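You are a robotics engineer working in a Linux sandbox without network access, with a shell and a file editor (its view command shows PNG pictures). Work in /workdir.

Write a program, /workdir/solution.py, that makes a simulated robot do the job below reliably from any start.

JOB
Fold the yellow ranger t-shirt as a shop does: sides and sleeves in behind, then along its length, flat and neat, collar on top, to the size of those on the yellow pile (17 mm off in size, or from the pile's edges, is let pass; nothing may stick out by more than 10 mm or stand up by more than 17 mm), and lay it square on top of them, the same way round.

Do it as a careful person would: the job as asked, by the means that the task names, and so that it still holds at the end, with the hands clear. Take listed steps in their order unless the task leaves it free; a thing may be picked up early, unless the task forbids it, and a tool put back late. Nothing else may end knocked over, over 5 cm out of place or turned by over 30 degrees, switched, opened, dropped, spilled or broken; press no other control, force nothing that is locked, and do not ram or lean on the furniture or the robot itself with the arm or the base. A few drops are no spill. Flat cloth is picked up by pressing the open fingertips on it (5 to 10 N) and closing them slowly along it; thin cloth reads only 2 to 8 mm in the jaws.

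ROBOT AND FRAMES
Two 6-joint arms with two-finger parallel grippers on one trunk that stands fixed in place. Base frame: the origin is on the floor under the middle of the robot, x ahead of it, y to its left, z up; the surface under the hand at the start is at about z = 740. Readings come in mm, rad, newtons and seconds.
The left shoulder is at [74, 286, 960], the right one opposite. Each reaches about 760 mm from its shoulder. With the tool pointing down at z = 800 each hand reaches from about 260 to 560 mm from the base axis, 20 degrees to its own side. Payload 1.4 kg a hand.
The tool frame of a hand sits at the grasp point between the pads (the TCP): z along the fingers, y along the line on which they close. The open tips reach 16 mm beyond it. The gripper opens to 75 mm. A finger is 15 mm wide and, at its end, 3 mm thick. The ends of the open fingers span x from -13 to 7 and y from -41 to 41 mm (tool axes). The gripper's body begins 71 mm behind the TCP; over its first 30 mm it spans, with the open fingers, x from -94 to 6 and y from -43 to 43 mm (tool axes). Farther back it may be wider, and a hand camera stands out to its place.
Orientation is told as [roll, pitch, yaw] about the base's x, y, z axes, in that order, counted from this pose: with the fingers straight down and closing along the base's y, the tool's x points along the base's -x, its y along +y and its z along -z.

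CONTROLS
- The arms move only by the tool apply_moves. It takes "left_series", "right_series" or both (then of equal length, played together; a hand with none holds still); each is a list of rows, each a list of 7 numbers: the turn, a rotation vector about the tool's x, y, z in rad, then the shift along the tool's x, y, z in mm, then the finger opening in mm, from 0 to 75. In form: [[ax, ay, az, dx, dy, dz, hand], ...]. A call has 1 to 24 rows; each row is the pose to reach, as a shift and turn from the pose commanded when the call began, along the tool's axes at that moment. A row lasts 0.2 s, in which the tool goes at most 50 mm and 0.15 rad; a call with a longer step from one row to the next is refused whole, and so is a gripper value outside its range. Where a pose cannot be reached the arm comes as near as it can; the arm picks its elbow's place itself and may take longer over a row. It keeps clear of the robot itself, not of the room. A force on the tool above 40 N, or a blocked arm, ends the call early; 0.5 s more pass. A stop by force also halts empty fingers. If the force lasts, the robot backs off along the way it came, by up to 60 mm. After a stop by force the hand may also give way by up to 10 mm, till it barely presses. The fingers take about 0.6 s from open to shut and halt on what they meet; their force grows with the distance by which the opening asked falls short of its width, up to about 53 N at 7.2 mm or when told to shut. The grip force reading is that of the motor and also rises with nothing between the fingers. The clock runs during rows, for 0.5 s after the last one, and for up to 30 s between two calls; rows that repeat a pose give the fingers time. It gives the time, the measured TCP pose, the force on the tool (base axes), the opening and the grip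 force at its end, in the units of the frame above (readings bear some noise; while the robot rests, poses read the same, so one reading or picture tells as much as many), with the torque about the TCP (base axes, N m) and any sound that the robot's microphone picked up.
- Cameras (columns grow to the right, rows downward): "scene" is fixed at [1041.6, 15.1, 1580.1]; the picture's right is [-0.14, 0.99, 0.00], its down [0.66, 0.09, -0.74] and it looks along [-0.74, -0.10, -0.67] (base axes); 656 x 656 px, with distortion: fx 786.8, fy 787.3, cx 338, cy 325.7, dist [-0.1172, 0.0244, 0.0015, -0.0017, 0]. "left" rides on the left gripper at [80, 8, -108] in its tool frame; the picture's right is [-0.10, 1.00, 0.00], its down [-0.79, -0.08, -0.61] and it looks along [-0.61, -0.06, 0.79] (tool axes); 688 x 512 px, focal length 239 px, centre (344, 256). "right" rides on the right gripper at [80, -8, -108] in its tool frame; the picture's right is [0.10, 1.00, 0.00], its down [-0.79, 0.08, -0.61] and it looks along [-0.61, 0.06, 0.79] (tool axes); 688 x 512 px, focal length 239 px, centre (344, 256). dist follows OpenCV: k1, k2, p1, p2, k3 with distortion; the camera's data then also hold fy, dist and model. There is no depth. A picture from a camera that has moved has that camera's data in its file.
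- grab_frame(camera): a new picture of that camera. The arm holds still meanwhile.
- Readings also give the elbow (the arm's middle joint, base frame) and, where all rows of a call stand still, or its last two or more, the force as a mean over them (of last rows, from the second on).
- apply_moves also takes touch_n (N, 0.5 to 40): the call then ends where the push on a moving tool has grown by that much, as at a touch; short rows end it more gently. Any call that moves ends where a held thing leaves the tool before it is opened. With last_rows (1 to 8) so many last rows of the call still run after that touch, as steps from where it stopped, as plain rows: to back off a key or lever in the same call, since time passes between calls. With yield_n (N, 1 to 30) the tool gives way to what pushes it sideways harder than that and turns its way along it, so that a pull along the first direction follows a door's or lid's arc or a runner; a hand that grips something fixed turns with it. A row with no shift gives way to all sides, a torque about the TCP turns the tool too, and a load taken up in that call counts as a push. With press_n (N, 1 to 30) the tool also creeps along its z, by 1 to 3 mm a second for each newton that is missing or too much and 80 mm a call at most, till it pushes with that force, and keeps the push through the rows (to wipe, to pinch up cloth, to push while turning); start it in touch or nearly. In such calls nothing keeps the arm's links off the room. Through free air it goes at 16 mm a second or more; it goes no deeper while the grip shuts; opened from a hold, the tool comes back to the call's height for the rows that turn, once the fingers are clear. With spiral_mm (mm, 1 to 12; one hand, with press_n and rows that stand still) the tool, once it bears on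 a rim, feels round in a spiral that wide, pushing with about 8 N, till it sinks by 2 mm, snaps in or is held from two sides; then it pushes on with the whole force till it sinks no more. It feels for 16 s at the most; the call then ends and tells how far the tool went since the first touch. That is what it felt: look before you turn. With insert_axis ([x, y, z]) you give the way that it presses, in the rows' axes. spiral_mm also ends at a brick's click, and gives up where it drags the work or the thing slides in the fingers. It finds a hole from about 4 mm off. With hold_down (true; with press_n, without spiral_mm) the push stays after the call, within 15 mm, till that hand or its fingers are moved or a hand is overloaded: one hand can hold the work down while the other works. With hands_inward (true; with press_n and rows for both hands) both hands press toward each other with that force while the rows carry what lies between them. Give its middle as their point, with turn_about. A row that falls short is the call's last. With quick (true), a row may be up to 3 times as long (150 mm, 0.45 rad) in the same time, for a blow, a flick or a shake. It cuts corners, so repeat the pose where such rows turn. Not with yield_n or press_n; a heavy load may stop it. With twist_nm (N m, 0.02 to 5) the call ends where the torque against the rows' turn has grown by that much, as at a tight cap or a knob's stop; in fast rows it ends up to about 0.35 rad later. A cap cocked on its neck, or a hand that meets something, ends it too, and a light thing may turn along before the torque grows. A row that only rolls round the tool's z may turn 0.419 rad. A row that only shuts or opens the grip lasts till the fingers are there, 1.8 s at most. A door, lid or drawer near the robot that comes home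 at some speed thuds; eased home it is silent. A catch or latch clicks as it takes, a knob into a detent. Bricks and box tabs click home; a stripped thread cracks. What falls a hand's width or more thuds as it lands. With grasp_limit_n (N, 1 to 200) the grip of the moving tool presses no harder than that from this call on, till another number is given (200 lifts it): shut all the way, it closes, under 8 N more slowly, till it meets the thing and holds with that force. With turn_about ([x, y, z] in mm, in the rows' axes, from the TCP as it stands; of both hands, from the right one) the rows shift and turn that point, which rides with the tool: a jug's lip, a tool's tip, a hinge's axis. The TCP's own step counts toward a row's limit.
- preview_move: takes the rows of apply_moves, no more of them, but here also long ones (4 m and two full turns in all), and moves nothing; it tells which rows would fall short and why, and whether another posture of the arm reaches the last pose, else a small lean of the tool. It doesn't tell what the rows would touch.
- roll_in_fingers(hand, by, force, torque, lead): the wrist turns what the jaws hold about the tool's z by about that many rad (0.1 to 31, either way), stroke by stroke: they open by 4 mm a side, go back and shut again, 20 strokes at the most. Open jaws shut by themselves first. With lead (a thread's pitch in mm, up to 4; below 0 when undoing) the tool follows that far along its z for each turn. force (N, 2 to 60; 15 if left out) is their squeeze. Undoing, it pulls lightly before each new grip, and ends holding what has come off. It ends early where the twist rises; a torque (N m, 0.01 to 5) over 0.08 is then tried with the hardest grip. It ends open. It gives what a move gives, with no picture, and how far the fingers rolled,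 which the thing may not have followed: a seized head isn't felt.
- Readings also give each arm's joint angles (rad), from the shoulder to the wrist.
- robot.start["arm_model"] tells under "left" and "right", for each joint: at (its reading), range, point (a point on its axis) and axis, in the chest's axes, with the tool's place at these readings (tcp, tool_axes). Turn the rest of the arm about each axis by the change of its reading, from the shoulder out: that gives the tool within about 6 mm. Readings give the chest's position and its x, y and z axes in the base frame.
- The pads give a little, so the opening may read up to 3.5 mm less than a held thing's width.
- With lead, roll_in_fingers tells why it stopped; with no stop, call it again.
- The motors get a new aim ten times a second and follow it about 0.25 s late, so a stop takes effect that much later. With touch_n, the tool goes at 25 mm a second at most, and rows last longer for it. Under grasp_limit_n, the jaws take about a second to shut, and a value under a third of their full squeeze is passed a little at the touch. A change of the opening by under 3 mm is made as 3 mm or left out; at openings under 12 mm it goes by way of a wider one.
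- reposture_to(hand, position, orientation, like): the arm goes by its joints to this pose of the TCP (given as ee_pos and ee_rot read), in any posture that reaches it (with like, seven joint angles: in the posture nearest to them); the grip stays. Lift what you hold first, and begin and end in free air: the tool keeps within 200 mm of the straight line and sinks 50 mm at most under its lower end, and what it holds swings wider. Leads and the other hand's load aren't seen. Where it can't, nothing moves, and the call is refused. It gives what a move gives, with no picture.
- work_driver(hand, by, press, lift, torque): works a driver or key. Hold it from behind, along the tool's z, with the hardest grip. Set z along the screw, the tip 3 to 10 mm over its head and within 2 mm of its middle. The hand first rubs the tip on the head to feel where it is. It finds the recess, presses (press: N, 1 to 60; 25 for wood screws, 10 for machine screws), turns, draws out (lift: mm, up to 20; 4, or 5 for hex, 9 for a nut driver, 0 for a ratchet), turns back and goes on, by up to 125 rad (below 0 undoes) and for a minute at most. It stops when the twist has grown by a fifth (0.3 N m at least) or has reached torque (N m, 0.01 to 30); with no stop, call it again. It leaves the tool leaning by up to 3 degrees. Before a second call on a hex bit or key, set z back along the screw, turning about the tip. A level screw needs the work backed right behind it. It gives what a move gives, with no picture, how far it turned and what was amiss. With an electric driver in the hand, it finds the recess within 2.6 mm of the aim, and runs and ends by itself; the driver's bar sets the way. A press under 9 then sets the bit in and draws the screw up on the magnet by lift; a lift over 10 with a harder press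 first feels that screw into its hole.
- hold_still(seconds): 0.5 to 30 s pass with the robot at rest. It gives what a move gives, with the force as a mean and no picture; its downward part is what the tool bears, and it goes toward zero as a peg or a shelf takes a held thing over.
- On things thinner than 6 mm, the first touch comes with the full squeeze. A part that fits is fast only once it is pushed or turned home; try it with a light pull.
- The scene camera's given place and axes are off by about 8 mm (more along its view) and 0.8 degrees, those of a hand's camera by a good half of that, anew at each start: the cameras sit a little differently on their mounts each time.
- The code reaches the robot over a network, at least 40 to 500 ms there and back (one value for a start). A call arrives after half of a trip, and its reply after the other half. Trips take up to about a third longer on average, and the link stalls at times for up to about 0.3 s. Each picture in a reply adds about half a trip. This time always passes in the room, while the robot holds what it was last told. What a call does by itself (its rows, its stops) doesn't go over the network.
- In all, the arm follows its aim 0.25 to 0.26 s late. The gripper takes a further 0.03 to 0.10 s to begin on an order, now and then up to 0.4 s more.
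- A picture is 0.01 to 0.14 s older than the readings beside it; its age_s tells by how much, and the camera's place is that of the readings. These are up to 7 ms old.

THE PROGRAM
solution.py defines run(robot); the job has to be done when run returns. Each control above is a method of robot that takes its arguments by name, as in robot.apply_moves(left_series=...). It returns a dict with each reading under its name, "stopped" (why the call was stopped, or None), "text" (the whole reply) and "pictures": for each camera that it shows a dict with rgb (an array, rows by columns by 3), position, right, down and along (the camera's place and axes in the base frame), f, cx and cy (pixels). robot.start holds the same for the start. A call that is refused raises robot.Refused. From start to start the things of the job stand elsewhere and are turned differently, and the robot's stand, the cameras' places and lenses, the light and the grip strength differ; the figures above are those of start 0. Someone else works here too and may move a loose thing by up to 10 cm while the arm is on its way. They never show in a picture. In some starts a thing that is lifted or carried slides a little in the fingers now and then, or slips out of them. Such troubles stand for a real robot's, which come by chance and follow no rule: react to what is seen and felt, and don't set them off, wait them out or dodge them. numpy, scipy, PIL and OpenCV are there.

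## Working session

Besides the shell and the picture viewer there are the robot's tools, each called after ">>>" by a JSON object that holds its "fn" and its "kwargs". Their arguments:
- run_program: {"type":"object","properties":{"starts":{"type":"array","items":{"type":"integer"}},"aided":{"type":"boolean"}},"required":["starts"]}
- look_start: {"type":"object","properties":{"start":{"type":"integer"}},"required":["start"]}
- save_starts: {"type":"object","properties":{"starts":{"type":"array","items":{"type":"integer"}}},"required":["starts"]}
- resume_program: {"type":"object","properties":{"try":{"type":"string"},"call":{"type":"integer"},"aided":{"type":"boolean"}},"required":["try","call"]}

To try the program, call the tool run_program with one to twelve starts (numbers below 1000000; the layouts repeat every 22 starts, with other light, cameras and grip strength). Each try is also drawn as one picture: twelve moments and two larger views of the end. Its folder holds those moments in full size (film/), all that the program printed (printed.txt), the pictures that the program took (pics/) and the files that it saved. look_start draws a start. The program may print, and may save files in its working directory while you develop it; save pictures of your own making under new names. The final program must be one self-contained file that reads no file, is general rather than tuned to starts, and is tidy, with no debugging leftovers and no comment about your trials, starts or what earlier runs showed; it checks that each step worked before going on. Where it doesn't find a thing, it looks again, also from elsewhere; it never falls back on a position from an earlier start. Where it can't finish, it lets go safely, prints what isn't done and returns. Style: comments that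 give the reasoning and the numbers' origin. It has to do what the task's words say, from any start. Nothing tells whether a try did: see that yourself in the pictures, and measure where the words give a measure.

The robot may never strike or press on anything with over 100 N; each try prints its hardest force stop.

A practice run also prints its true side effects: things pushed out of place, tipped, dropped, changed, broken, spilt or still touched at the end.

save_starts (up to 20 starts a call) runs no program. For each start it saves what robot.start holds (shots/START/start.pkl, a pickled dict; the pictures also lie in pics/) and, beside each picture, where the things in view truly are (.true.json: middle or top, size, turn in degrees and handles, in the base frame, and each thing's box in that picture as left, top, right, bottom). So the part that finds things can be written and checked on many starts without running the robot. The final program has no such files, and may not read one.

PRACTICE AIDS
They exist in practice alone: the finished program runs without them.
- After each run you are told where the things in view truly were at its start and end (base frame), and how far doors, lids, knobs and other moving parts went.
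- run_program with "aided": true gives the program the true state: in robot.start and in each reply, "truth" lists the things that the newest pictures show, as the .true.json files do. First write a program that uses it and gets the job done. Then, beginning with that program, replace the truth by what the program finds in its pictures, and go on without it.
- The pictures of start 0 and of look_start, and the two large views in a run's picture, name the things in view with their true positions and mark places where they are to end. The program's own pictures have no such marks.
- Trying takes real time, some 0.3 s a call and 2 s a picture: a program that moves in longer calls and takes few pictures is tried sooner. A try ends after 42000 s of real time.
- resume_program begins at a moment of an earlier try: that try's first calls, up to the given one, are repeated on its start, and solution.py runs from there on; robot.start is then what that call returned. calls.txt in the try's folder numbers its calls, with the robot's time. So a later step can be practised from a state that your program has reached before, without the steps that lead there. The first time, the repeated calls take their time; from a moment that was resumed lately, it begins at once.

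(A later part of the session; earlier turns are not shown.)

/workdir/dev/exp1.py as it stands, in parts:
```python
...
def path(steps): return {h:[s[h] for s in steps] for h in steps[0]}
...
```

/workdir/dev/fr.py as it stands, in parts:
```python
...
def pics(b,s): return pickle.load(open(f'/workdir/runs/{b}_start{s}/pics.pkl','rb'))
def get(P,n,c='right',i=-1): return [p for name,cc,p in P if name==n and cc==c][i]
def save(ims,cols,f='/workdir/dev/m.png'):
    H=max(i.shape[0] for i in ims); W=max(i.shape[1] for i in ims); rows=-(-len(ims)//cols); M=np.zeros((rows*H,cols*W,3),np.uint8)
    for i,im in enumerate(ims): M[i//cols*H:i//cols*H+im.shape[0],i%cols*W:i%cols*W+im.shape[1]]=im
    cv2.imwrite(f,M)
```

```bash
cd /workdir && cat src/a_geom.py src/b_vision.py
```

```text
import re
from itertools import product, takewhile

import cv2
import numpy as np
from scipy import ndimage
from scipy.optimize import least_squares
from scipy.spatial import cKDTree
from scipy.spatial.transform import Rotation
from scipy.stats import theilslopes

# Lengths are mm and angles rad, in the base frame. A place on the shirt is
# (a, b): a from the hem toward the collar, b to the left of the middle line.

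HANDS = ('left', 'right')
SIDE = {'left': 1, 'right': -1}
UP = np.array([0, 0, 1.0])
TABLE = 743.0       # height of the fingertips on one flat shirt on the table
PILE_TOP = 802.0    # three folded shirts of 21 mm on the table
FOLDED = np.array([229.0, 189.0])   # length and width of a shirt on the pile

# Half the outline of the spread shirt, from the middle of the hem round to the
# back of the neck, measured in the hand cameras' pictures.
HALF_SHIRT = np.array([(0, 0), (0, 166.4), (264, 167), (248, 204), (342, 264), (399, 166),
                       (438, 66), (450, 55), (441, 39), (436, 14), (435, 0)], float)
SHIRT = np.vstack([HALF_SHIRT[1:], (HALF_SHIRT[1:-1] * [1, -1])[::-1]])

rad = np.radians


class Failed(Exception):
    """A step did not work and cannot be made good."""


# ------------------------------------------------------------------ geometry

def unit(angle):
    return np.array([np.cos(angle), np.sin(angle)])


def perp(u):
    return np.array([-u[1], u[0]])


def bearing(u):
    return np.arctan2(u[1], u[0])


def wrap(angle):
    return (angle + np.pi) % (2 * np.pi) - np.pi


def norm(x):
    return np.linalg.norm(x, axis=-1)


def turn(vector):
    """Rotation matrix of a rotation vector."""
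    return cv2.Rodrigues(np.asarray(vector, float))[0]


def turn_vector(matrix):
    return Rotation.from_matrix(matrix).as_rotvec()


class Frame:
    """An origin and a direction in the table's plane."""

    def __init__(self, origin, angle):
        self.origin, self.angle = np.array(origin, float), float(angle)
        self.u = unit(angle)
        self.v = perp(self.u)

    def at(self, a, b):
        return self.origin + a * self.u + b * self.v

    def local(self, points):
        return (points - self.origin) @ np.array([self.u, self.v]).T

    def world(self, points):
        return self.origin + points @ np.array([self.u, self.v])

    def __repr__(self): return '(%.0f,%.0f %.1f)' % (*self.origin, np.degrees(self.angle))  #dev


def between(start, end, share):
    """The frame part of the way along the circular arc from one frame to another."""
    swing = wrap(end.angle - start.angle)
    chord = Frame((0, 0), (share - 1) * swing / 2).world(end.origin - start.origin)
    length = share * np.sinc(share * swing / 2 / np.pi) / np.sinc(swing / 2 / np.pi)
    return Frame(start.origin + length * chord, start.angle + share * swing)


# ---------------------------------------------------------------- kinematics
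# A "station" of a hand is [x, y, z, yaw, lean x, lean y]: the point between the
# fingertips, the hand's turn about the vertical, and the angle and direction in
# which the fingers point away from straight down. Stations interpolate linearly.
# The link lengths and joint ranges are those of robot.start["arm_model"].

STRAIGHT_DOWN = np.diag([-1.0, 1, -1])
TIPS = np.array([-1.0, 0, 16])          # between the fingertips, in tool axes
WRIST = np.array([-44.1, 0, -166.3])    # where the last two axes meet, in tool axes
# Outer corners of the gripper's body, its rail and its camera, in tool axes.
HAND_CORNERS = np.array([(x, y * side, z) for side in (1, -1) for x, y, z in (
    (-94, 43, -71), (-94, 43, -130), (10, 65, -90), (100, 25, -95))], float)
BASE = {hand: np.array([60.0, 300 * SIDE[hand]]) for hand in HANDS}   # first axes
BEAM_EDGE = np.array([165.0, 845])      # x and z of the trunk's upper front edge
UPPER_ARM, FOREARM, WRIST_LINK, SHOULDER_OUT, SHOULDER_Z = 264.0, 252.2, 74.0, 20.0, 960.0
# Motor torque over the joints' give when pressing on the table, in N mm a rad.
STIFFNESS = np.array([80e3, 80e3, 80e3, 10e3, 10e3, 10e3])


def pose_of(k):
    R = turn([k[5], -k[4], 0]) @ turn([0, 0, k[3]]) @ STRAIGHT_DOWN
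    return k[:3] - R @ TIPS, R


def station_of(p, R, yaw_near=0.0):
    z = R[:, 2]
    across = max(norm(z[:2]), 1e-9)
    lean = z[:2] / across * np.arctan2(across, -z[2])
    yaw = bearing((turn([lean[1], -lean[0], 0]).T @ R @ STRAIGHT_DOWN)[:, 0])
    return np.r_[p + R @ TIPS, yaw_near + wrap(yaw - yaw_near), lean]


def moved(k, xy=(0, 0), z=0.0):
    return k + np.r_[xy, z, 0, 0, 0]


def posture(hand, p, R):
    """Elbow-up solution: the arm's stretch, its joint angles, their axes and points on these."""
    wrist, z = p + R @ WRIST, R[:, 2]
    azimuth = bearing(wrist[:2] - BASE[hand])
    out, across = np.r_[unit(azimuth), 0], np.r_[perp(unit(azimuth)), 0]
    link = z - (z @ across) * across
    link /= norm(link)
    shoulder = np.r_[BASE[hand], SHOULDER_Z] + SHOULDER_OUT * out
    pitch_point = wrist - WRIST_LINK * link
    span = pitch_point - shoulder
    stretch = norm(span)
    at_shoulder = np.arccos(np.clip((UPPER_ARM**2 + stretch**2 - FOREARM**2) / (2 * UPPER_ARM * stretch), -1, 1))
    at_elbow = np.arccos(np.clip((UPPER_ARM**2 + FOREARM**2 - stretch**2) / (2 * UPPER_ARM * FOREARM), -1, 1))
    q2 = np.arctan2(span @ out, span[2]) - at_shoulder
    q3 = np.pi - at_elbow + 0.24        # the forearm is cranked by 0.24 rad
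    q4 = np.arctan2(link @ out, link[2]) % (2 * np.pi) - q2 - q3
    swing = np.cross(across, link)
    q6 = np.arctan2(np.cross(swing, R[:, 0]) @ z, swing @ R[:, 0])
    elbow = shoulder + UPPER_ARM * (np.sin(q2) * out + np.cos(q2) * UP)
    return (stretch, np.array([azimuth, q2, q3, q4, np.arcsin(z @ across), q6]),
            np.array([UP, across, across, across, swing, z]),
            np.array([shoulder - SHOULDER_OUT * out, shoulder, elbow, pitch_point, wrist, wrist]))


def displaced(p, R, axes, points, error):
    """The tool's pose when the joints stand off their readings by small offsets.

    The readings are trimmed so that a hand that points straight down in front of its
    shoulder is where it reads: a fixed shift cancels the wrist's offsets there."""
    spin = axes * error[:6, None]
    trim = error[13:16] - error[3:6] @ TRIMMED[3:]
    return p + np.cross(spin, p - points).sum(0) + trim, turn(spin.sum(0)) @ R


def tool_travel(p, R):
    """How the tool of the left arm moves with each joint, in mm a rad."""
    axes, points = posture('left', p, R)[2:]
    return np.cross(axes, p - points)


TRIMMED = tool_travel(np.array([400.0, 300, 780]), STRAIGHT_DOWN)


# -------------------------------------------------------------------- vision

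def colour_masks(rgb):
    """The smoothed picture, and where it shows cloth and bare table.

    Yellow cloth and its green print lack blue, which tells them from the grey
    table in any light; orange wood lacks green as well."""
    image = cv2.GaussianBlur(rgb.astype(np.float32), (0, 0), 0.8) + 2
    r, g, b = np.moveaxis(image, 2, 0)
    cloth = (b < 0.62 * g) & (g > 0.66 * r) & (g > 30)
    cloth = cv2.morphologyEx(cloth.astype(np.uint8), cv2.MORPH_OPEN, np.ones((3, 3), np.uint8)) > 0
    bare = (b > 0.7 * g) & (g > 0.75 * np.median(g[cloth] if cloth.any() else g))
    return image, cloth, bare


def cloth_edges(image, cloth):
    """Sub-pixel points where cloth borders on bare table, and their outward normals."""
    contours, _ = cv2.findContours(cloth.astype(np.uint8), cv2.RETR_EXTERNAL, cv2.CHAIN_APPROX_NONE)
    steps = np.arange(-4, 4.1, 0.5)
    points, normals = [np.zeros((0, 2))], [np.zeros((0, 2))]
    for contour in contours:
        if cv2.contourArea(contour) < 300:
            continue
        line = ndimage.gaussian_filter1d(contour[:, 0].astype(float), 2, axis=0, mode='wrap')
        along = np.roll(line, -2, 0) - np.roll(line, 2, 0)
        out = along[:, ::-1] * [-1, 1] / (norm(along)[:, None] + 1e-9)
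        probe = line[:, None] + steps[:, None] * out[:, None]
        g, b = (ndimage.map_coordinates(image[..., c], [probe[..., 1], probe[..., 0]], order=1, mode='nearest')
                for c in (1, 2))
        yellow = g - b
        inner, outer = yellow[:, :3].mean(1), yellow[:, -3:].mean(1)
        # Outside must lie table, not the picture's border or a dark finger.
        good = (((probe > 1) & (probe < np.array(cloth.shape[::-1]) - 2)).all((1, 2))
                & (g[:, -1] > 0.62 * g[:, 0]) & (b[:, -1] > 0.66 * g[:, -1]) & (inner - outer > 12))
        share = np.clip((yellow - outer[:, None]) / (inner - outer + 1e-6)[:, None], 0, 1)
        points.append((line + (share.sum(1) * 0.5 - 3.8)[:, None] * out)[good])
        normals.append(out[good])
    return np.vstack(points), np.vstack(normals)


class View:
    """One picture of a hand camera, with what is needed to lay it onto a level plane."""

    def __init__(self, hand, picture):
        self.hand = hand
        self.focal, self.centre = picture['f'], np.array([picture['cx'], picture['cy']])
        place, axes = camera_pose(picture)
        R = axes @ hand.mount[1].T
        self.tool = (place - R @ hand.mount[0], R)
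        self.joints = posture(hand.name, *self.tool)[2:]
        self.image, self.cloth, self.bare = colour_masks(picture['rgb'])
        self.edge, self.outward = cloth_edges(self.image, self.cloth)

    def camera(self, error=None):
        """Place, axes and focal length of the camera, put right by the hand's errors."""
        e = self.hand.error if error is None else error
        p, R = displaced(*self.tool, *self.joints, e)
        return (p + R @ (self.hand.mount[0] + e[6:9]), R @ self.hand.mount[1] @ turn(e[9:12]),
                self.focal * (1 + e[12]))

    def on_plane(self, pixels, z, error=None):
        place, axes, focal = self.camera(error)
        rays = np.c_[(pixels - self.centre) / focal, np.ones(len(pixels))] @ axes.T
        return place[:2] + rays[:, :2] * ((z - place[2]) / np.minimum(rays[:, 2], -1e-3))[:, None]

    def pixels(self, xy, z):
        place, axes, focal = self.camera()
        q = (np.concatenate([xy, np.full_like(xy[..., :1], z)], -1) - place) @ axes
        return q[..., :2] / np.maximum(q[..., 2:], 1) * focal + self.centre

    def sample(self, layer, xy, z):
        at = self.pixels(xy, z).astype(np.float32)
        return cv2.remap(layer.astype(np.float32), at[..., 0], at[..., 1], cv2.INTER_LINEAR)

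    def outline(self, z):
        """The cloth's edge on the plane z: points, outward normals and a pixel's size in mm."""
        points = self.on_plane(self.edge, z)
        along = self.on_plane(self.edge + self.outward[:, ::-1] * [-1, 1], z) - points
        out = self.on_plane(self.edge + self.outward, z) - points
        normals = along[:, ::-1] * [-1, 1] / (norm(along)[:, None] + 1e-9)
        size = (normals * out).sum(1)
        return points, normals * np.sign(size)[:, None], np.abs(size)

    def edge_beyond(self, xy, outward, z, reach=30):
        """How far the cloth's edge lies from a point in the direction outward, or None."""
        points, normals, _ = self.outline(z)
        ahead, aside = Frame(xy, bearing(outward)).local(points).T
        near = (abs(ahead) < reach) & (abs(aside) < 7) & (normals @ outward > 0.3)
        return float(np.median(ahead[near])) if near.sum() >= 4 else None

    def print_middle(self, xy, z):
        """The middle of the green print within a folded shirt's reach of a point, or None."""
        grid = xy + 2.0 * np.stack(np.mgrid[-70:71, -70:71], -1)
        green = self.sample(self.cloth & (self.image[..., 1] > 1.1 * self.image[..., 0]), grid, z) > 0.5
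        return grid[green].mean(0) if green.sum() > 150 else None

    def fingertips(self):
        """Pixels of the two wide-open fingertips, or None."""
        light = self.image[..., :2].max(2)
        tips = []
        for x, y in np.round(self.tip_pixels(NO_ERROR)).astype(int):
            patch = light[y - 22:y + 40, x - 25:x + 26]
            dark, bright = np.percentile(patch, [8, 70])
            labels, count = ndimage.label(patch < dark + 0.35 * (bright - dark))
            if bright < 1.4 * dark or not labels[-1].any():
                return None
            rows, columns = np.nonzero(labels == np.bincount(labels[-1][labels[-1] > 0]).argmax())
            if rows.min() == 0:
                return None
            tips.append([x - 25 + columns[rows <= rows.min() + 2].mean(), y - 22 + rows.min()])
        return np.array(tips)

    def tip_pixels(self, error):
        q = (OPEN_TIPS - self.hand.mount[0] - error[6:9]) @ (self.hand.mount[1] @ turn(error[9:12]))
        return q[:, :2] / q[:, 2:] * self.focal * (1 + error[12]) + self.centre


# The corners of the open fingertips that stand highest in the picture, in tool axes.
OPEN_TIPS = np.array([[3.0, -39.3, 16], [3.0, 39.3, 16]])

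# Spread of a hand's errors: six joint offsets, the camera's shift and turn on its
# mount, its focal length, and a shift of the whole arm. They follow the stated
# tolerances: degrees in the wrist, millimetres and half a degree for the camera.
ERROR_SPREAD = np.r_[rad([0.8, 0.4, 0.5, 2.7, 1.5, 2.4]), 3, 3, 6, rad([0.3] * 3), 0.01, 2, 4, 2]
NO_ERROR = np.zeros(len(ERROR_SPREAD))


def camera_pose(picture):
    u, _, vt = np.linalg.svd(np.array([picture['right'], picture['down'], picture['along']]).T)
    return np.array(picture['position'], float), u @ vt


class Template:
    """An outline, clockwise seen from above, as dense points with outward normals."""

    def __init__(self, corners):
        points, normals = [], []
        for a, b in zip(corners, np.roll(corners, -1, 0)):
            count = max(1, int(norm(b - a)))
            points.append(a + ((np.arange(count) + 0.5) / count)[:, None] * (b - a))
            normals.append(np.tile(perp(b - a) / norm(b - a), (count, 1)))
        self.corners, self.points, self.normals = corners, np.vstack(points), np.vstack(normals)
        # Normals count in the match, so that an edge is not taken for the one that faces it.
        self.tree = cKDTree(np.c_[self.points, 15 * self.normals])

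    def match(self, frame, points, normals):
        """For edge points: the distance to the outline, and its nearest points and normals."""
        distance, index = self.tree.query(np.c_[frame.local(points), 15 * frame.local(normals + frame.origin)])
        return distance, self.points[index], self.normals[index]

    def fit(self, frame, points, normals, reach=(60, 40, 25, 15, 12, 12)):
        """Pull the frame onto the edge points; also gives the share of the outline that is seen there."""
        for limit in reach:
            distance, near, facing = self.match(frame, points, normals)
            use = distance < limit
            if use.sum() < 30:
                return frame, 0.0
            q, n = frame.local(points[use]), facing[use]
            gap = ((q - near[use]) * n).sum(1)
            weight = 1 / np.sqrt(1 + (4 * gap / limit)**2)
            lever = (q[:, 0] * n[:, 1] - q[:, 1] * n[:, 0]) / 200
            A = np.c_[n, lever] * weight[:, None]
            da, db, swing = np.linalg.solve(A.T @ A + 0.3 * np.eye(3), A.T @ (gap * weight))
            frame = Frame(frame.at(da, db), frame.angle + swing / 200)
        return frame, float(np.mean(cKDTree(frame.local(points)).query(self.points)[0] < 8))

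    def agreement(self, frame, points, normals):
        """The share of the edge points near the outline that lie right on it."""
        distance = self.match(frame, points, normals)[0]
        return float(np.sum(distance < 10) / max(np.sum(distance < 40), 30))

    def search(self, views, z, ignore=()):
        """The frame in which the outline best covers cloth and is ringed by table; and a score, 1 at best."""
        cell, corner, size = 8.0, np.array([-200.0, -1100]), 93
        grid = corner + cell * np.stack(np.mgrid[:170, :250], -1)
        evidence = np.zeros(grid.shape[:2], np.float32)
        for view in views:
            evidence += view.sample(view.cloth.astype(int) - view.bare, grid, z)
        evidence = np.clip(evidence, -1, 1)
        for polygon in ignore:
            cv2.fillPoly(evidence, [np.round((polygon - corner) / cell)[:, ::-1].astype(np.int32)], 0)
        middle, best = self.points.mean(0), (-1, None)
        for angle in rad(np.arange(-180, 180, 6)):
            inside = np.zeros((size, size), np.float32)
            polygon = Frame((size // 2, size // 2), angle).world((self.corners - middle) / cell)
            cv2.fillPoly(inside, [np.round(polygon[:, ::-1]).astype(np.int32)], 1)
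            kernel = 2 * inside - cv2.dilate(inside, np.ones((9, 9), np.uint8))
            score = cv2.filter2D(evidence, -1, kernel, borderType=cv2.BORDER_CONSTANT) / np.abs(kernel).sum()
            i = np.unravel_index(score.argmax(), score.shape)
            if score[i] > best[0]:
                best = (score[i], Frame(Frame(grid[i], angle).at(*-middle), angle))
        return best[1], float(best[0])


def calibrate(views, shirt):
    """Fit the shirt's frame and both hands' errors to all pictures of the spread shirt.

    The readings are off by degrees, which is centimetres on the table. The shirt is
    a flat target of known outline, and the fingertips show how each camera is mounted."""
    hands = list({view.hand.name: view.hand for view in views}.values())
    tips = [view.fingertips() for view in views]
    for limit in (70, 35, 18, 12):
        matches = []
        for view in views:
            points, normals, size = (x[::3] for x in view.outline(TABLE))
            distance, near, facing = SPREAD.match(shirt, points, normals)
            use = (distance < limit) & (size < 8)
            matches.append((view.edge[::3][use], near[use], facing[use], size[use]))

        def unpack(x):
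            return Frame(x[:2], x[2] / 200), {h.name: e * ERROR_SPREAD for h, e in zip(hands, x[3:].reshape(len(hands), -1))}

        def residuals(x):
            frame, errors = unpack(x)
            parts = []
            for view, tip, (pixels, near, facing, size) in zip(views, tips, matches):
                error = errors[view.hand.name]
                gap = ((frame.local(view.on_plane(pixels, TABLE, error)) - near) * facing).sum(1) / (size + 0.7)
                # Neighbouring edge points share their errors, hence the small weight.
                parts.append(0.4 * gap / (1 + (8 * gap / limit)**2)**0.25)
                if tip is not None:
                    parts.append(np.tanh((view.tip_pixels(error) - tip).ravel() / 15) * 7)
            return np.concatenate(parts + [x[3:]])

        x = np.r_[shirt.origin, shirt.angle * 200, np.concatenate([h.error / ERROR_SPREAD for h in hands])]
        shirt, errors = unpack(least_squares(residuals, x, max_nfev=6).x)
        for hand in hands:
            hand.recalibrate(errors[hand.name])
    return shirt


class Oblong(Frame):
    """A roughly oblong outline. The frame sits in the middle of its rear edge."""

    def __init__(self, points, normals, angle):
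        # Four times the normals' direction is the same on all four sides.
        angle += np.angle(np.exp(4j * (np.arctan2(normals[:, 1], normals[:, 0]) - angle)).sum()) / 4
        for _ in range(3):
            frame = Frame((0, 0), angle)
            q, n = frame.local(points), frame.local(normals)
            sides = [q[n @ facing > 0.8] for facing in ((-1, 0), (1, 0), (0, 1), (0, -1))]
            if min(map(len, sides)) < 15:
                raise Failed('the cloth does not show four edges')
            slopes = [theilslopes(*side[::max(1, len(side) // 60)].T[::-1])[0] for side in sides[2:]]
            angle += np.mean(slopes)
        rear, front, left, right = (np.median(side[:, i // 2]) for i, side in enumerate(sides))
        super().__init__(frame.at(rear, (left + right) / 2), frame.angle)
        self.length, self.width = front - rear, left - right
        self.points, self.normals = self.local(points), n
        self.middle = self.at(self.length / 2, 0)

    def side_at(self, a, side):
        """Where the left (side 1) or the right (side -1) edge runs at a."""
        near = (abs(self.points[:, 0] - a) < 30) & (side * self.normals[:, 1] > 0.7)
        return np.median(self.points[near, 1]) if near.sum() > 4 else side * self.width / 2

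    def __repr__(self): return Frame.__repr__(self) + ' %.0f x %.0f' % (self.length, self.width)  #dev


SPREAD = Template(SHIRT)
ON_PILE = Template(np.array([(-1, 1), (1, 1), (1, -1), (-1, -1)]) * FOLDED / 2)
```

```bash
cd /workdir && cat dev/sum.sh dev/q.sh dev/lg.sh dev/e.py dev/sc.py dev/fake.py dev/plan.py; diff src/d_job_037.py src/d_job_041.py | head -150
```

```text
b=$1; for d in /workdir/runs/${b}_start*; do s=${d##*start}; echo -n "$s L$((s%22)): "; grep -h "packet (\|PINCH\|REL\|stopped\|Failed:\|Error\|TRUE [BH] \| side -\?1 \|held" $d/log.txt | grep -v "in row . (.*left the tool\|left the tool" | sed -E 's/^ *[0-9.]+ w *[0-9]+ //; s/^side (-?1).*/s\1/; s/TRUE (.) top ([0-9]+).*/\1\2/; s/PINCH (.).* op [0-9]+ gap /\1/; s/packet \(.* (.*)\)/pk \1/; s/.*(stopped).{11}.*: (.{14}).*/\1 \2/; s/REL/\n  REL/; s/\.([] ])/\1/g; s/  +/ /g; s/\[ /[/g' | awk '/REL/{n++; if(n==2)next} NF' | tr '\n' ';' ; echo; done
# q.sh run... : compact truth and pinch lines
for r in "$@"; do echo "== $r"; grep -h "TRUE\|PINCH\|REL\|VAR\|stopped\|Failed\|Error\|AT \|PATH\|OUT" /workdir/runs/${r}*/log.txt | sed -E 's/^ *[0-9.]+ w *[0-9]+ //; s/ c \[.* hd / hd /; s/ cor .*//; s/TRUE //' | cut -c1-150; done
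# lg.sh run pattern n : compact log lines from the pattern on
grep -A$3 -m1 "$2" /workdir/runs/$1/log.txt | sed -E 's/^ *([0-9.]+) w *[0-9]+ /\1 /; s/run\/[a-z_]*//; s/[a-z_]*\/([a-z_]*) \|/\1/; s/ \((right|left) hand\): the force.*//; s/ cor .*//' | cut -c1-${4:-170}
import sys,glob,re; sys.path.insert(0,'/workdir/dev')
from fr import *
# e.py cols res name batch[:start] ... : last view of that name in the frame of the pile's true final pose
cols,res,name=int(sys.argv[1]),float(sys.argv[2]),sys.argv[3]; ims=[]; R=[]
for a in sys.argv[4:]: R+=[a.split(':')] if ':' in a else [(a,d.split('start')[1]) for d in sorted(glob.glob(f'/workdir/runs/{a}_start*'))]
for b,s in R:
    P=pics(b,s); T=open(f'/workdir/runs/{b}_start{s}/log.txt').read()
    for nm in name.split(','):
        try: p=get(P,nm)
        except IndexError: continue
        if nm=='H': x,y,t=map(float,re.findall(r'packet \((-?\d+),(-?\d+) (\S+)\)',T)[-1]); th=np.radians(t); o=np.array([x,y])+110*np.array([np.cos(th),np.sin(th)]); z=755
        else: x,y,t=map(float,re.findall(r"TRUE "+nm+r" .*pile \('\[(-?\d+),(-?\d+),\d+\]', (\S+)\)",T)[-1]); o,th,z=(x,y),np.radians(t),816
        im=inframe(p,o,th,z,(-145,145),(-125,125),res,1000)
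        cv2.rectangle(im,(int((125-94.5)/res),int((145-114.5)/res)),(int((125+94.5)/res),int((145+114.5)/res)),(255,0,0),1)
        cv2.putText(im,f'{b} {s} {nm}',(3,12),0,0.45,(0,0,255),1); ims.append(im)
save(ims,cols)
import sys,re; sys.path.insert(0,'/workdir/dev')
from fr import *
# sc.py cols names batch:start ... : scene crops round the truth of the shirt
cols=int(sys.argv[1]); ims=[]
import glob
R_=[]
for a in sys.argv[3:]: R_+=[a.split(':')] if ':' in a else [(a,d.split('start')[1]) for d in sorted(glob.glob(f'/workdir/runs/{a}_start*'))]
for b,s in R_:
    P=pics(b,s)
    for nm in sys.argv[2].split(','):
        try: p=get(P,nm,'scene')
        except IndexError: continue
        t=[t for t in p['truth'] if 'ranger' in t['name']]
        c,R=cam(p); q=(np.array(t[0]['centre'])-c)@R if t else np.array([0,0,1]); x,y=(q[:2]/q[2]*p['f']+[p['cx'],p['cy']]).astype(int)
        x,y=np.clip([x,y],20,636)
        im=cv2.copyMakeBorder(p['rgb'][...,::-1],200,200,200,200,0)[y+200-110:y+200+110,x+200-110:x+200+110]
        im=cv2.resize(im,None,fx=1.4,fy=1.4,interpolation=cv2.INTER_CUBIC); im=np.clip(im*1.5,0,255).astype(np.uint8); cv2.putText(im,f'{b} {s} {nm}',(3,12),0,0.45,(0,0,255),1); ims.append(im)
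save(ims,cols)
import sys,pickle,json,os,inspect,numpy as np,cv2,time
sys.path.insert(0,'/workdir/dev')
from lay import L
from scipy.spatial.transform import Rotation
# dry run: an ideal arm, cloth drawn where the program expects it
class Fake:
    class Refused(Exception): pass
    def __init__(s,M,n):
        s.M=M; s.start=pickle.load(open(f'/workdir/shots/{n}/start.pkl','rb')); s.lay=L[n]; s.r=dict(s.start); s.R0=M['STRAIGHT_DOWN']
        s.P={h:(np.array(s.r[h+'_ee_pos']),Rotation.from_euler('xyz',s.r[h+'_ee_rot']).as_matrix()@s.R0) for h in('left','right')}; s.mount={}
        for h,(p,R) in s.P.items(): c,A=M['camera_pose'](s.start['pictures'][h]); s.mount[h]=(R.T@(c-p),R.T@A)
    def out(s):
        for h,(p,R) in s.P.items(): s.r[h+'_ee_pos']=(p+[0,0,max(0,743-(p+R@s.M['TIPS'])[2])]).tolist(); s.r[h+'_ee_rot']=Rotation.from_matrix(R@s.R0).as_euler('xyz').tolist()
        return dict(s.r)
    def reposture_to(s,hand,position,orientation,like): s.P[hand]=(np.array(position),Rotation.from_euler('xyz',orientation).as_matrix()@s.R0); s.r['t']+=1.5; s.r[hand+'_joint angles']=like; return s.out()
    def apply_moves(s,**kw):
        for h in('left','right'):
            rows=kw.get(h+'_series')
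            if rows:
                a=np.array([[0]*7]+rows); assert len(rows)<=24; T=s.M['turn']
                assert np.linalg.norm(np.diff(a[:,3:6],axis=0),axis=1).max()<=50,'step'
                w=max(np.linalg.norm(s.M['turn_vector'](T(x[:3]).T@T(y[:3]))) for x,y in zip(a,a[1:])); assert w<=0.15,('turn',w)
                p,R=s.P[h]; s.P[h]=(p+R@a[-1,3:6],R@T(a[-1,:3])); n=len(rows); s.r[h+'_finger_gap']=max(4,rows[-1][6])
                if 'insert_axis' in kw and n==3: s.P[h]=(s.P[h][0]+30*R@kw['insert_axis'],s.P[h][1])
        s.r['t']+=n*.2+.8; return s.out()
    def hold_still(s,seconds): return s.out()
    def grab_frame(s,camera):
        M=s.M; F=M['Frame']
        if camera=='scene': return {'pictures':{'scene':s.start['pictures']['scene']}}
        st=inspect.stack(); names=[f.function for f in st]; job=[f.frame.f_locals['self'] for f in st if type(f.frame.f_locals.get('self')).__name__=='Job'][0]
        p,R=s.P[camera]; c=p+R@s.mount[camera][0]; A=R@s.mount[camera][1]
        v,u=np.mgrid[:512:2,:688:2]; ray=np.stack([(u-344)/239,(v-256)/239,np.ones(u.shape)],-1)@A.T; im=np.full((256,344,3),(150,140,130),np.uint8)
        def draw(poly,z,col):
            xy=c[:2]+ray[...,:2]*((z-c[2])/np.minimum(ray[...,2],-1e-3))[...,None]; m=np.zeros((2400,2400),np.uint8); cv2.fillPoly(m,[np.round(poly+1200).astype(np.int32)],1)
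            im[cv2.remap(m,(xy[...,0]+1200).astype(np.float32),(xy[...,1]+1200).astype(np.float32),cv2.INTER_NEAREST)>0]=col
        box=lambda a0,a1,w:np.array([(a0,w),(a1,w),(a1,-w),(a0,-w)],float); Y=(170,130,40); S=M['SHIRT']; placed=getattr(job,'placed',False)
        if 'fold_second_side' in names: sh=job.shirt.world(np.c_[S[:,0],np.maximum(S[:,1]*job.side,-96)*job.side])
        elif 'fold_in_half' in names and 'view' in names and s.r['left_finger_gap']<6: sh=job.shirt.world(box(112,332,94))
        elif 'swing_round' in names or 'fold_in_half' in names: sh=job.shirt.world(box(0,432,94))
        elif job.pile_top>810: sh=None; placed=True
        elif 'lab' in names or 'lay_on_pile' in names or 'bring_pile_near' in names: sh=job.shirt.world(box(0,215,94))
        else: sh=F(s.lay[0],s.lay[1]).world(S)
        if not placed: draw(sh,743,Y)
        pile=F(s.lay[2],s.lay[3]) if s.lay[2] is not None else F((512,-476),0)
        if 'push_pile' in names: l=st[names.index('push_pile')].frame.f_locals; s.pile=M['between'](l['start'],l['end'],l['shares'][-1])
        pile=getattr(s,'pile',pile)
        for z in (750,765,780,792): draw(pile.world(box(-113,102,90)),z,Y)
        draw(pile.world(box(-60,0,40)),802,(50,110,45))
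        return {'pictures':{camera:dict(rgb=cv2.resize(im,(688,512)),position=c,right=A[:,0],down=A[:,1],along=A[:,2],f=239.,cx=344.5,cy=256.5)}}
if __name__=='__main__':
    for n in sys.argv[1:]:
        d=f'/tmp/dry_start{n}'; os.makedirs(d,exist_ok=True); os.chdir(d); M={}; exec(open('/workdir/solution.py').read(),M)
        M['pickle']=type('P',(),{'dump':staticmethod(lambda *a:0)}); f=Fake(M,int(n)%22); M['run'](f)
        print('--',n,'t',round(f.r['t']),[l.strip()[:3]+l.strip()[11:].replace('PATH slack','') for l in open('log.txt') if 'PATH' in l or 'UNR' in l or 'Error' in l or 'Failed' in l])
import sys,os,pickle; sys.path.insert(0,'/workdir/dev'); from lay import L; import numpy as np,time
os.makedirs('/tmp/dry_start0',exist_ok=True); os.chdir('/tmp/dry_start0'); M={}; exec(open('/workdir/solution.py').read(),M); L[9]=(0,0,np.array([500.,-496]),-.384,0)
class R: start=pickle.load(open('/workdir/shots/0/start.pkl','rb'))
job=M['Job'](R); D=M['D']; D.V=0; F=M['Frame']; rig=job.rig
D.say=lambda *a:print('[%s %s %s]'%(a[4],int(a[6][1]),a[8]) if a[0]=='PUSH' else a if a[0] not in('AT',) else '',end=' '); D.shot=lambda *a:0; D.name=D.shot
def go(w,**k):
    for h,p in w.items():
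        e=h.ease(p); h.key=p[-1]
        if e<-0.01: print('ease',h.name[0],sys._getframe(1).f_lineno,round(e,2),end=' ')
rig.go=go; rig.jump=lambda h,k:go({h:[k]}); M['Hand'].where=lambda s:s.key; rig.play=lambda *a,**k:1
def pile(f,l=212):
    p=M['Oblong'].__new__(M['Oblong']); F.__init__(p,f.at(-l/2,0),f.angle); p.length=l; p.width=189; p.middle=f.origin; p.points=p.normals=np.zeros((0,2)); return p
def fp(spot):
    l=sys._getframe(1).f_locals; job.pile=pile(M['between'](l['start'],l['end'],l['shares'][-1]))
job.find_pile=fp; job.measure_placed=lambda n:0; job.scoop=lambda h,p,pl:go({h:[M["jaws"](h,p,pl,745,60,b) for b in (68,0)]+[M["jaws"](h,p,pl,745)]})
for n,(_,_,pc,pt,_) in L.items():
    home=job.home=F(np.array(pc)-[8,7],pt+.02); job.pile=pile(home); t=time.time(); dock=job.choose_dock(home,-195); print(n,home,dock,round(time.time()-t,1),end=' ')
    if dock is not home: job.push_pile(dock)
    job.packet=pile(F((455,45),0)); job.measure_packet=lambda:pile(F(job.shirt.at(106,0),0)); rig.touch_down=lambda s,**k:{h:748 for h in s}; job.lay_on_pile(); job.put_pile_back(); print()
272c272
<         """How well both hands reach the packet's collar corners on a pile with that middle."""
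---
>         """How well both hands reach along a pile with that middle, from its far edge to its near one."""
274,275c274,275
<         return min(hand.ease([jaws(hand, nose, (172, b * hand.side), PILE_TOP + 10, 35) for b in (68, 120)]
<                              + [jaws(hand, nose, (90, 62 * hand.side), PILE_TOP + 100)]) for hand in self.rig.hands)
---
>         return min(hand.ease([jaws(hand, nose, (38, b * hand.side), PILE_TOP + 10, 35) for b in (62, 120)]
>                              + [jaws(hand, nose, (215, 62 * hand.side), PILE_TOP + 35)]) for hand in self.rig.hands)
279c279
<         if self.carrying_ease(home) > 0.08:
---
>         if self.carrying_ease(home) > 0.0:
285c285
<             if dock.origin[0] >= min(home.origin[0], 345) and dock.origin[1] < left_limit and self.carrying_ease(dock) > 0.14:
---
>             if dock.origin[0] >= min(home.origin[0], 345) and dock.origin[1] < left_limit and self.carrying_ease(dock) > 0.05:
338,339c338
<         # The right hand needs 80 mm between the two to get low beside the packet.
<         dock = self.choose_dock(home, self.packet.middle[1] - 270)
---
>         dock = self.choose_dock(home, self.packet.middle[1] - 240)
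344,359c343,369
<     def grip_side(self, hand, packet, a):
<         """Pinch all layers of one side of the packet; gives the place that is held."""
<         rig, out = self.rig, hand.side * packet.v
<         edge = packet.at(a, packet.side_at(a, hand.side))
<         depth, dip, opening = D.var('G', (28, 14, 42))
< 
<         def station(xy, z):
<             # One fingertip lands on the packet, the other on the table, a centimetre lower.
<             return hand.station(xy, z, packet.angle, -out * rad(dip), level=True)
< 
<         rig.jump(hand, station(edge, TABLE + 70))
<         offset = rig.view(hand).edge_beyond(edge, out, TABLE + 3)
<         held = edge + ((offset or 0) - depth) * out
<         rig.pinch({hand: station(held + opening / 2 * out, TABLE + 4)}, opening, -out)
<         D.say('AT', offset, packet.local(held).round(), packet.local(hand.where()[:2]).round())  #dev
<         return packet.local(held + 4 * out)
---
>     def slide_packet(self, shift):
>         """Draw the packet along under two fingertips, set near its collar so that the rest trails."""
>         rig, hand = self.rig, self.rig.left
>         start = self.packet.at(135, 0)
>         end = hand.station(start + shift, TABLE + 8, np.clip(bearing(start + shift - BASE[hand.name]), -0.4, 0.4), level=True)
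>         start = moved(end, -shift)
>         rig.park(rig.right)
>         rig.jump(hand, moved(start, z=70))
>         z = rig.touch_down({hand: start}, load=10, opening=75)[hand] - start[2]
>         rig.go({hand: [moved(end, z=z)]}, speed=90)
>         rig.go({hand: [moved(end, z=30), hand.within_reach(moved(end, z=80))]})
>         self.shirt = Frame(self.packet.origin + shift, self.packet.angle)
>         self.packet = self.measure_packet()
>         D.name('slid')  #dev
> 
>     def scoop(self, hand, packet, place):
>         """Slide the lower finger under a corner of the packet's fold and shut the jaws on all layers."""
>         rig = self.rig
> 
>         def at(z, back, opening=60):
>             return hand.within_reach(jaws(hand, packet, place, z, opening, back))
> 
>         rig.jump(hand, at(TABLE + 60, 68))
>         z = rig.touch_down({hand: at(TABLE, 68)}, load=0, opening=60, depth=12)[hand] - at(0, 68)[2]
>         rig.skim(hand, at(z + 2, 68), at(z + 2, 0))
>         rig.play({hand: [(at(z - 3 + (60 - width) * 0.1, 0, width), width) for width in (50, 40, 30, 18, 0, 0)]})
>         D.say('PINCH', hand.name, 'T op 60 gap', hand.gap); D.say('AT', packet.local(hand.where()[:2]).round(), 'plan', place.round())  #dev
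362c372
<         """Hang the packet from its sides near the collar, and lay it down on the pile from the fold on."""
---
>         """Lift the packet's fold, slide it round to the pile's far edge, and draw it up over that."""
363a374,382
>         a, inset, high, peel, edge, rest, taut, ahead, over, push = D.var('T', (34, 32, 95, 45, 225, 10, 3, 0, 10, 0))
>         self.goal = goal = Frame(pile.at((pile.length - packet.length) / 2 + ahead, 0), pile.angle)
>         behind = Frame(goal.at(edge - a, 0), goal.angle)
>         short = (behind.origin - packet.at(peel, 0)) @ unit((goal.angle + packet.angle) / 2)
>         room = max(0, 275 - (packet.at(0, 0) - pile.middle) @ pile.v)
>         D.say('SLIDE', round(short), round(room))  #dev
>         if short > 0 and not push or room > 10:
>             self.slide_packet(max(short + 12, 0) * packet.u + room * packet.v)
>             packet, short = self.packet, 0
365,366c384
<         short, touch, rest, taut, ahead = D.var('T', (42, 10, 10, 3, 12))
<         a, held = packet.length - short, {}
---
>         held = {}
368,369c386,393
<             held[hand] = self.grip_side(hand, packet, a) + [0, taut * hand.side]
<         self.goal = goal = Frame(pile.at((pile.length - packet.length) / 2 + ahead, 0), pile.angle)
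---
>             self.scoop(hand, packet, np.array([a, packet.side_at(a, hand.side) - inset * hand.side]))
>             held[hand] = packet.local(hand.where()[:2]) + [0, taut * hand.side]
> 
>         def both(steps):
>             return {hand: [hand.within_reach(jaws(hand, frame, place, z)) for frame, z in steps] for hand, place in held.items()}
> 
>         def shifted(frame, a, b=0):
>             return Frame(frame.at(a, b), frame.angle)
371,380c395,407
<         def both(steps, lean=1):
<             return {hand: [hand.within_reach(jaws(hand, between(packet, goal, share), place - [behind, 0], z, lean=lean))
<                            for share, behind, z in steps] for hand, place in held.items()}
< 
<         top = PILE_TOP + a + 18
<         rig.go(both([(0, 0, TABLE + 30)], 0.5), speed=100)
<         rig.go(both([(0, 30, TABLE + 110)]), speed=130); D.shot(rig, 'lift', 'scene')  #dev
<         rig.go(both([(0, 80, top), (0.33, 100, top), (0.67, 115, top), (1, a - 45, top)]), speed=130, dwell=2)
<         D.shot(rig, 'hang', 'scene'); D.say('held', rig.left.gap, rig.right.gap)  #dev
<         rig.go(both([(1, (a - touch) * s, PILE_TOP + rest + 8 + (a - 15) * s) for s in (0.88, 0.7, 0.5, 0.25, 0.1)]), speed=100)
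---
>         if short > 0:
>             rig.go(both([(packet, TABLE + 10), (shifted(packet, short + 12), TABLE + 10)]), speed=70)
>             packet = shifted(packet, short + 12)
>             D.shot(rig, 'pushed', 'scene')  #dev
>         lifted = shifted(packet, peel)
>         rig.go(both([(packet, TABLE + 25), (shifted(packet, 0.35 * peel), TABLE + 0.65 * high), (lifted, TABLE + high)]), speed=120)
>         D.shot(rig, 'lift', 'scene')  #dev
>         rig.go(both([(between(lifted, behind, share), TABLE + high) for share in (0.25, 0.5, 0.75, 1)]
>                     + [(shifted(behind, 0, -over), TABLE + high)]), speed=110)
>         D.shot(rig, 'side', 'scene'); D.say('held', rig.left.gap, rig.right.gap)  #dev
>         rig.go(both([(shifted(behind, -20), TABLE + high), (shifted(goal, 110), PILE_TOP + rest + 12)]), speed=90)
>         D.shot(rig, 'half', 'scene')  #dev
>         rig.go(both([(shifted(goal, 18), PILE_TOP + rest + 8)]), speed=90)
382c409
<         rig.go({hand: [moved(k, 0.7 * miss[hand][:2], 0.5 * miss[hand][2])] for hand, (k,) in both([(1, 0, PILE_TOP + rest)]).items()}, speed=60)
---
>         rig.go({hand: [moved(k, 0.7 * miss[hand][:2], 0.5 * miss[hand][2])] for hand, (k,) in both([(goal, PILE_TOP + rest)]).items()}, speed=60)
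384c411
<         # The upper finger opens while the lower one stays, then that one is drawn out from under the edge.
---
>         # The upper finger opens while the lower one stays, then that one is drawn out from under the packet.
388,389c415,416
<         rig.go({hand: [hand.within_reach(fix[hand] + jaws(hand, goal, place + [0, back * hand.side], PILE_TOP + rest + z, 30))
<                        for back, z in ((20, 0), (45, 3), (55, 10), (60, 60))] for hand, place in held.items()}, speed=120)
---
>         rig.go({hand: [hand.within_reach(fix[hand] + jaws(hand, goal, place + [0, out * hand.side], PILE_TOP + rest + z, 30))
>                        for out, z in ((20, 0), (45, 3), (55, 10), (60, 60))] for hand, place in held.items()}, speed=120)
420,422c447,450
< def jaws(hand, frame, place, z, opening=0, lean=1):
<     """The station that points in at a packet's side, with its lower fingertip at a place in the frame."""
<     k = np.r_[frame.at(*place), z, frame.angle, unit(frame.angle - hand.side * INWARD) * SCOOP_LEAN * lean]
---
> def jaws(hand, frame, place, z, opening=0, back=0):
>     """The station that points in under a packet's side, its lower fingertip back mm before a place in the frame."""
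>     pointing = frame.angle - hand.side * INWARD
>     k = np.r_[frame.at(*place) - back * unit(pointing), z, pointing + hand.side * np.pi / 2, unit(pointing) * SCOOP_LEAN]
```

```bash
cd /workdir && ls runs | tail -13 && bash dev/lg.sh 042_start5105 "side " 40 200 | cut -c1-200
```

```text
041_start5066
042_start5082
042_start5105
042_start5128
042_start5153
042_start5177
042_start5200
042_start5223
042_start5246
042_start5273
042_start5297
042_start5321
042_start5344
20.1 side 1 [(array([ 40., 100.]), array([12.,  0.,  0.])), (array([380., 100.]), array([12., 31.,  7.]))]
22.4 jump r 293,16,810 e 3,3,7 F -1,1,2 g 75.1  
23.4 pinch r 291,16,762 e 1,3,7 F 0,0,2 g 46.1  
24.2 pinch r 290,13,749 e 0,2,6 F -1,0,2 g 46.1  
25.4 pinch r 290,13,743 e 0,2,1 F 1,1,4 g 46.1  
32.8 pinch r 290,15,742 e 0,4,0 F -2,-1,10 g 3.5  
33.8 pinch r 286,9,746 e -5,-2,-32 F 2,2,-3 g 3.5  
33.8 PINCH right op 46 gap 3.5
35.5  | r 288,9,757 e -2,-2,-1 F 4,3,-1 g 3.5  
37.0 jump l 620,75,806 e -3,-7,3 F -2,0,0 g 75.1  
38.0 pinch l 624,78,768 e 1,-4,13 F 0,0,1 g 46.1  
38.8 pinch l 623,83,752 e 0,-3,11 F 4,-3,2 g 46.1  
40.0 pinch l 623,82,745 e 1,-4,4 F 6,-3,3 g 46.1  
47.4 pinch l 634,77,743 e 11,-9,2 F 0,0,12 g 3.5  
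48.4 pinch l 625,81,752 e -12,-8,-25 F -6,3,4 g 3.5  
48.4 PINCH left op 46 gap 3.5
53.6  | r 160,-111,1111 e -1,4,3 F 2,1,-1 g 3.5 | l 209,219,1083 e -11,-1,-25 F 0,-2,2 g 3.2  
53.6 held 3.5 3.2
58.3  | r 536,-181,757 e 0,0,11 F -12,-4,1 g 3.5 | l 589,146,745 e -5,-8,-1 F -4,0,6 g 3.2  
59.5 release l 604,144,743 e -4,-8,-4 F -10,2,6 g 27.8 | r 550,-182,757 e 1,1,11 F -13,-4,1 g 27.8  
60.9 release l 604,144,797 e -10,-7,-30 F 8,-1,-1 g 27.5 | r 556,-184,825 e 1,1,-1 F 9,3,0 g 27.8  
60.9 STATE fold_second_side
62.5 jump l 305,430,1007 e 5,0,-3 F 7,2,3 g 27.5  
64.0 jump r 341,-54,1038 e 6,1,-4 F 5,2,3 g 27.8  
65.6 cloth_seen r 341,-54,1038 e 6,1,-4 F 1,0,1 g 75.1  
65.6 TRUE S top 763.0 c [462,20,745] own [[483,-212,748],[298,-181,742],[275,177,745],[451,133,745]] neck [532,202,742] hd -2.3 sides [253,400,319,358]
65.6 after S (464,-212 79.8) seen 0.4799771167048055 first [nan 93.] tip [339. 254.]
65.6 Traceback (most recent call last):
  File "solution.py", line 1280, in run
    getattr(job, step)()
    ~~~~~~~~~~~~~~~~~~^^
  File "solution.py", line 970, in fold_second_side
    raise Failed('the shirt did not come to lie flat on its face')
<run_path>.Failed: the shirt did not come to lie flat on its face
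```

```bash
cd /workdir && cat dev/fr.py && cat > dev/v.py <<'E'
import sys; sys.path.insert(0,'/workdir/dev')
from fr import *
# v.py cols name batch:start ... : raw pictures
ims=[]
for a in sys.argv[3:]:
    b,s=a.split(':'); P=pics(b,s)
    for nm in sys.argv[2].split(','):
        ims.append(get(P,nm)['rgb'][...,::-1].copy())
save(ims,int(sys.argv[1]))
E
python3 dev/v.py 1 S 042:5105
```

```text
import sys,pickle,numpy as np,cv2
sys.path.insert(0,'/workdir/dev')
def cam(p):
    u,_,vt=np.linalg.svd(np.array([p['right'],p['down'],p['along']]).T); return np.array(p['position']),u@vt
def inframe(p,o,th,z,ar,br,res=1.0,step=50):
    a,b=np.meshgrid(np.arange(ar[1],ar[0],-res),np.arange(br[1],br[0],-res),indexing='ij'); u=np.array([np.cos(th),np.sin(th)])
    c,R=cam(p); Q=(np.stack([o[0]+a*u[0]-b*u[1],o[1]+a*u[1]+b*u[0],np.full_like(a,z)],-1)-c)@R; w=np.maximum(Q[...,2],1)
    im=cv2.remap(np.ascontiguousarray(p['rgb'][...,::-1]),(Q[...,0]/w*p['f']+p['cx']).astype(np.float32),(Q[...,1]/w*p['f']+p['cy']).astype(np.float32),cv2.INTER_CUBIC)
    for ga in range(-100,600,step):
        for gb in range(-300,301,step): cv2.drawMarker(im,(int((br[1]-gb)/res),int((ar[1]-ga)/res)),(255,0,0) if ga%100 else (0,0,255),cv2.MARKER_CROSS,5,1)
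    return im
def pics(b,s): return pickle.load(open(f'/workdir/runs/{b}_start{s}/pics.pkl','rb'))
def get(P,n,c='right',i=-1): return [p for name,cc,p in P if name==n and cc==c][i]
def save(ims,cols,f='/workdir/dev/m.png'):
    H=max(i.shape[0] for i in ims); W=max(i.shape[1] for i in ims); rows=-(-len(ims)//cols); M=np.zeros((rows*H,cols*W,3),np.uint8)
    for i,im in enumerate(ims): M[i//cols*H:i//cols*H+im.shape[0],i%cols*W:i%cols*W+im.shape[1]]=im
    cv2.imwrite(f,M)
```

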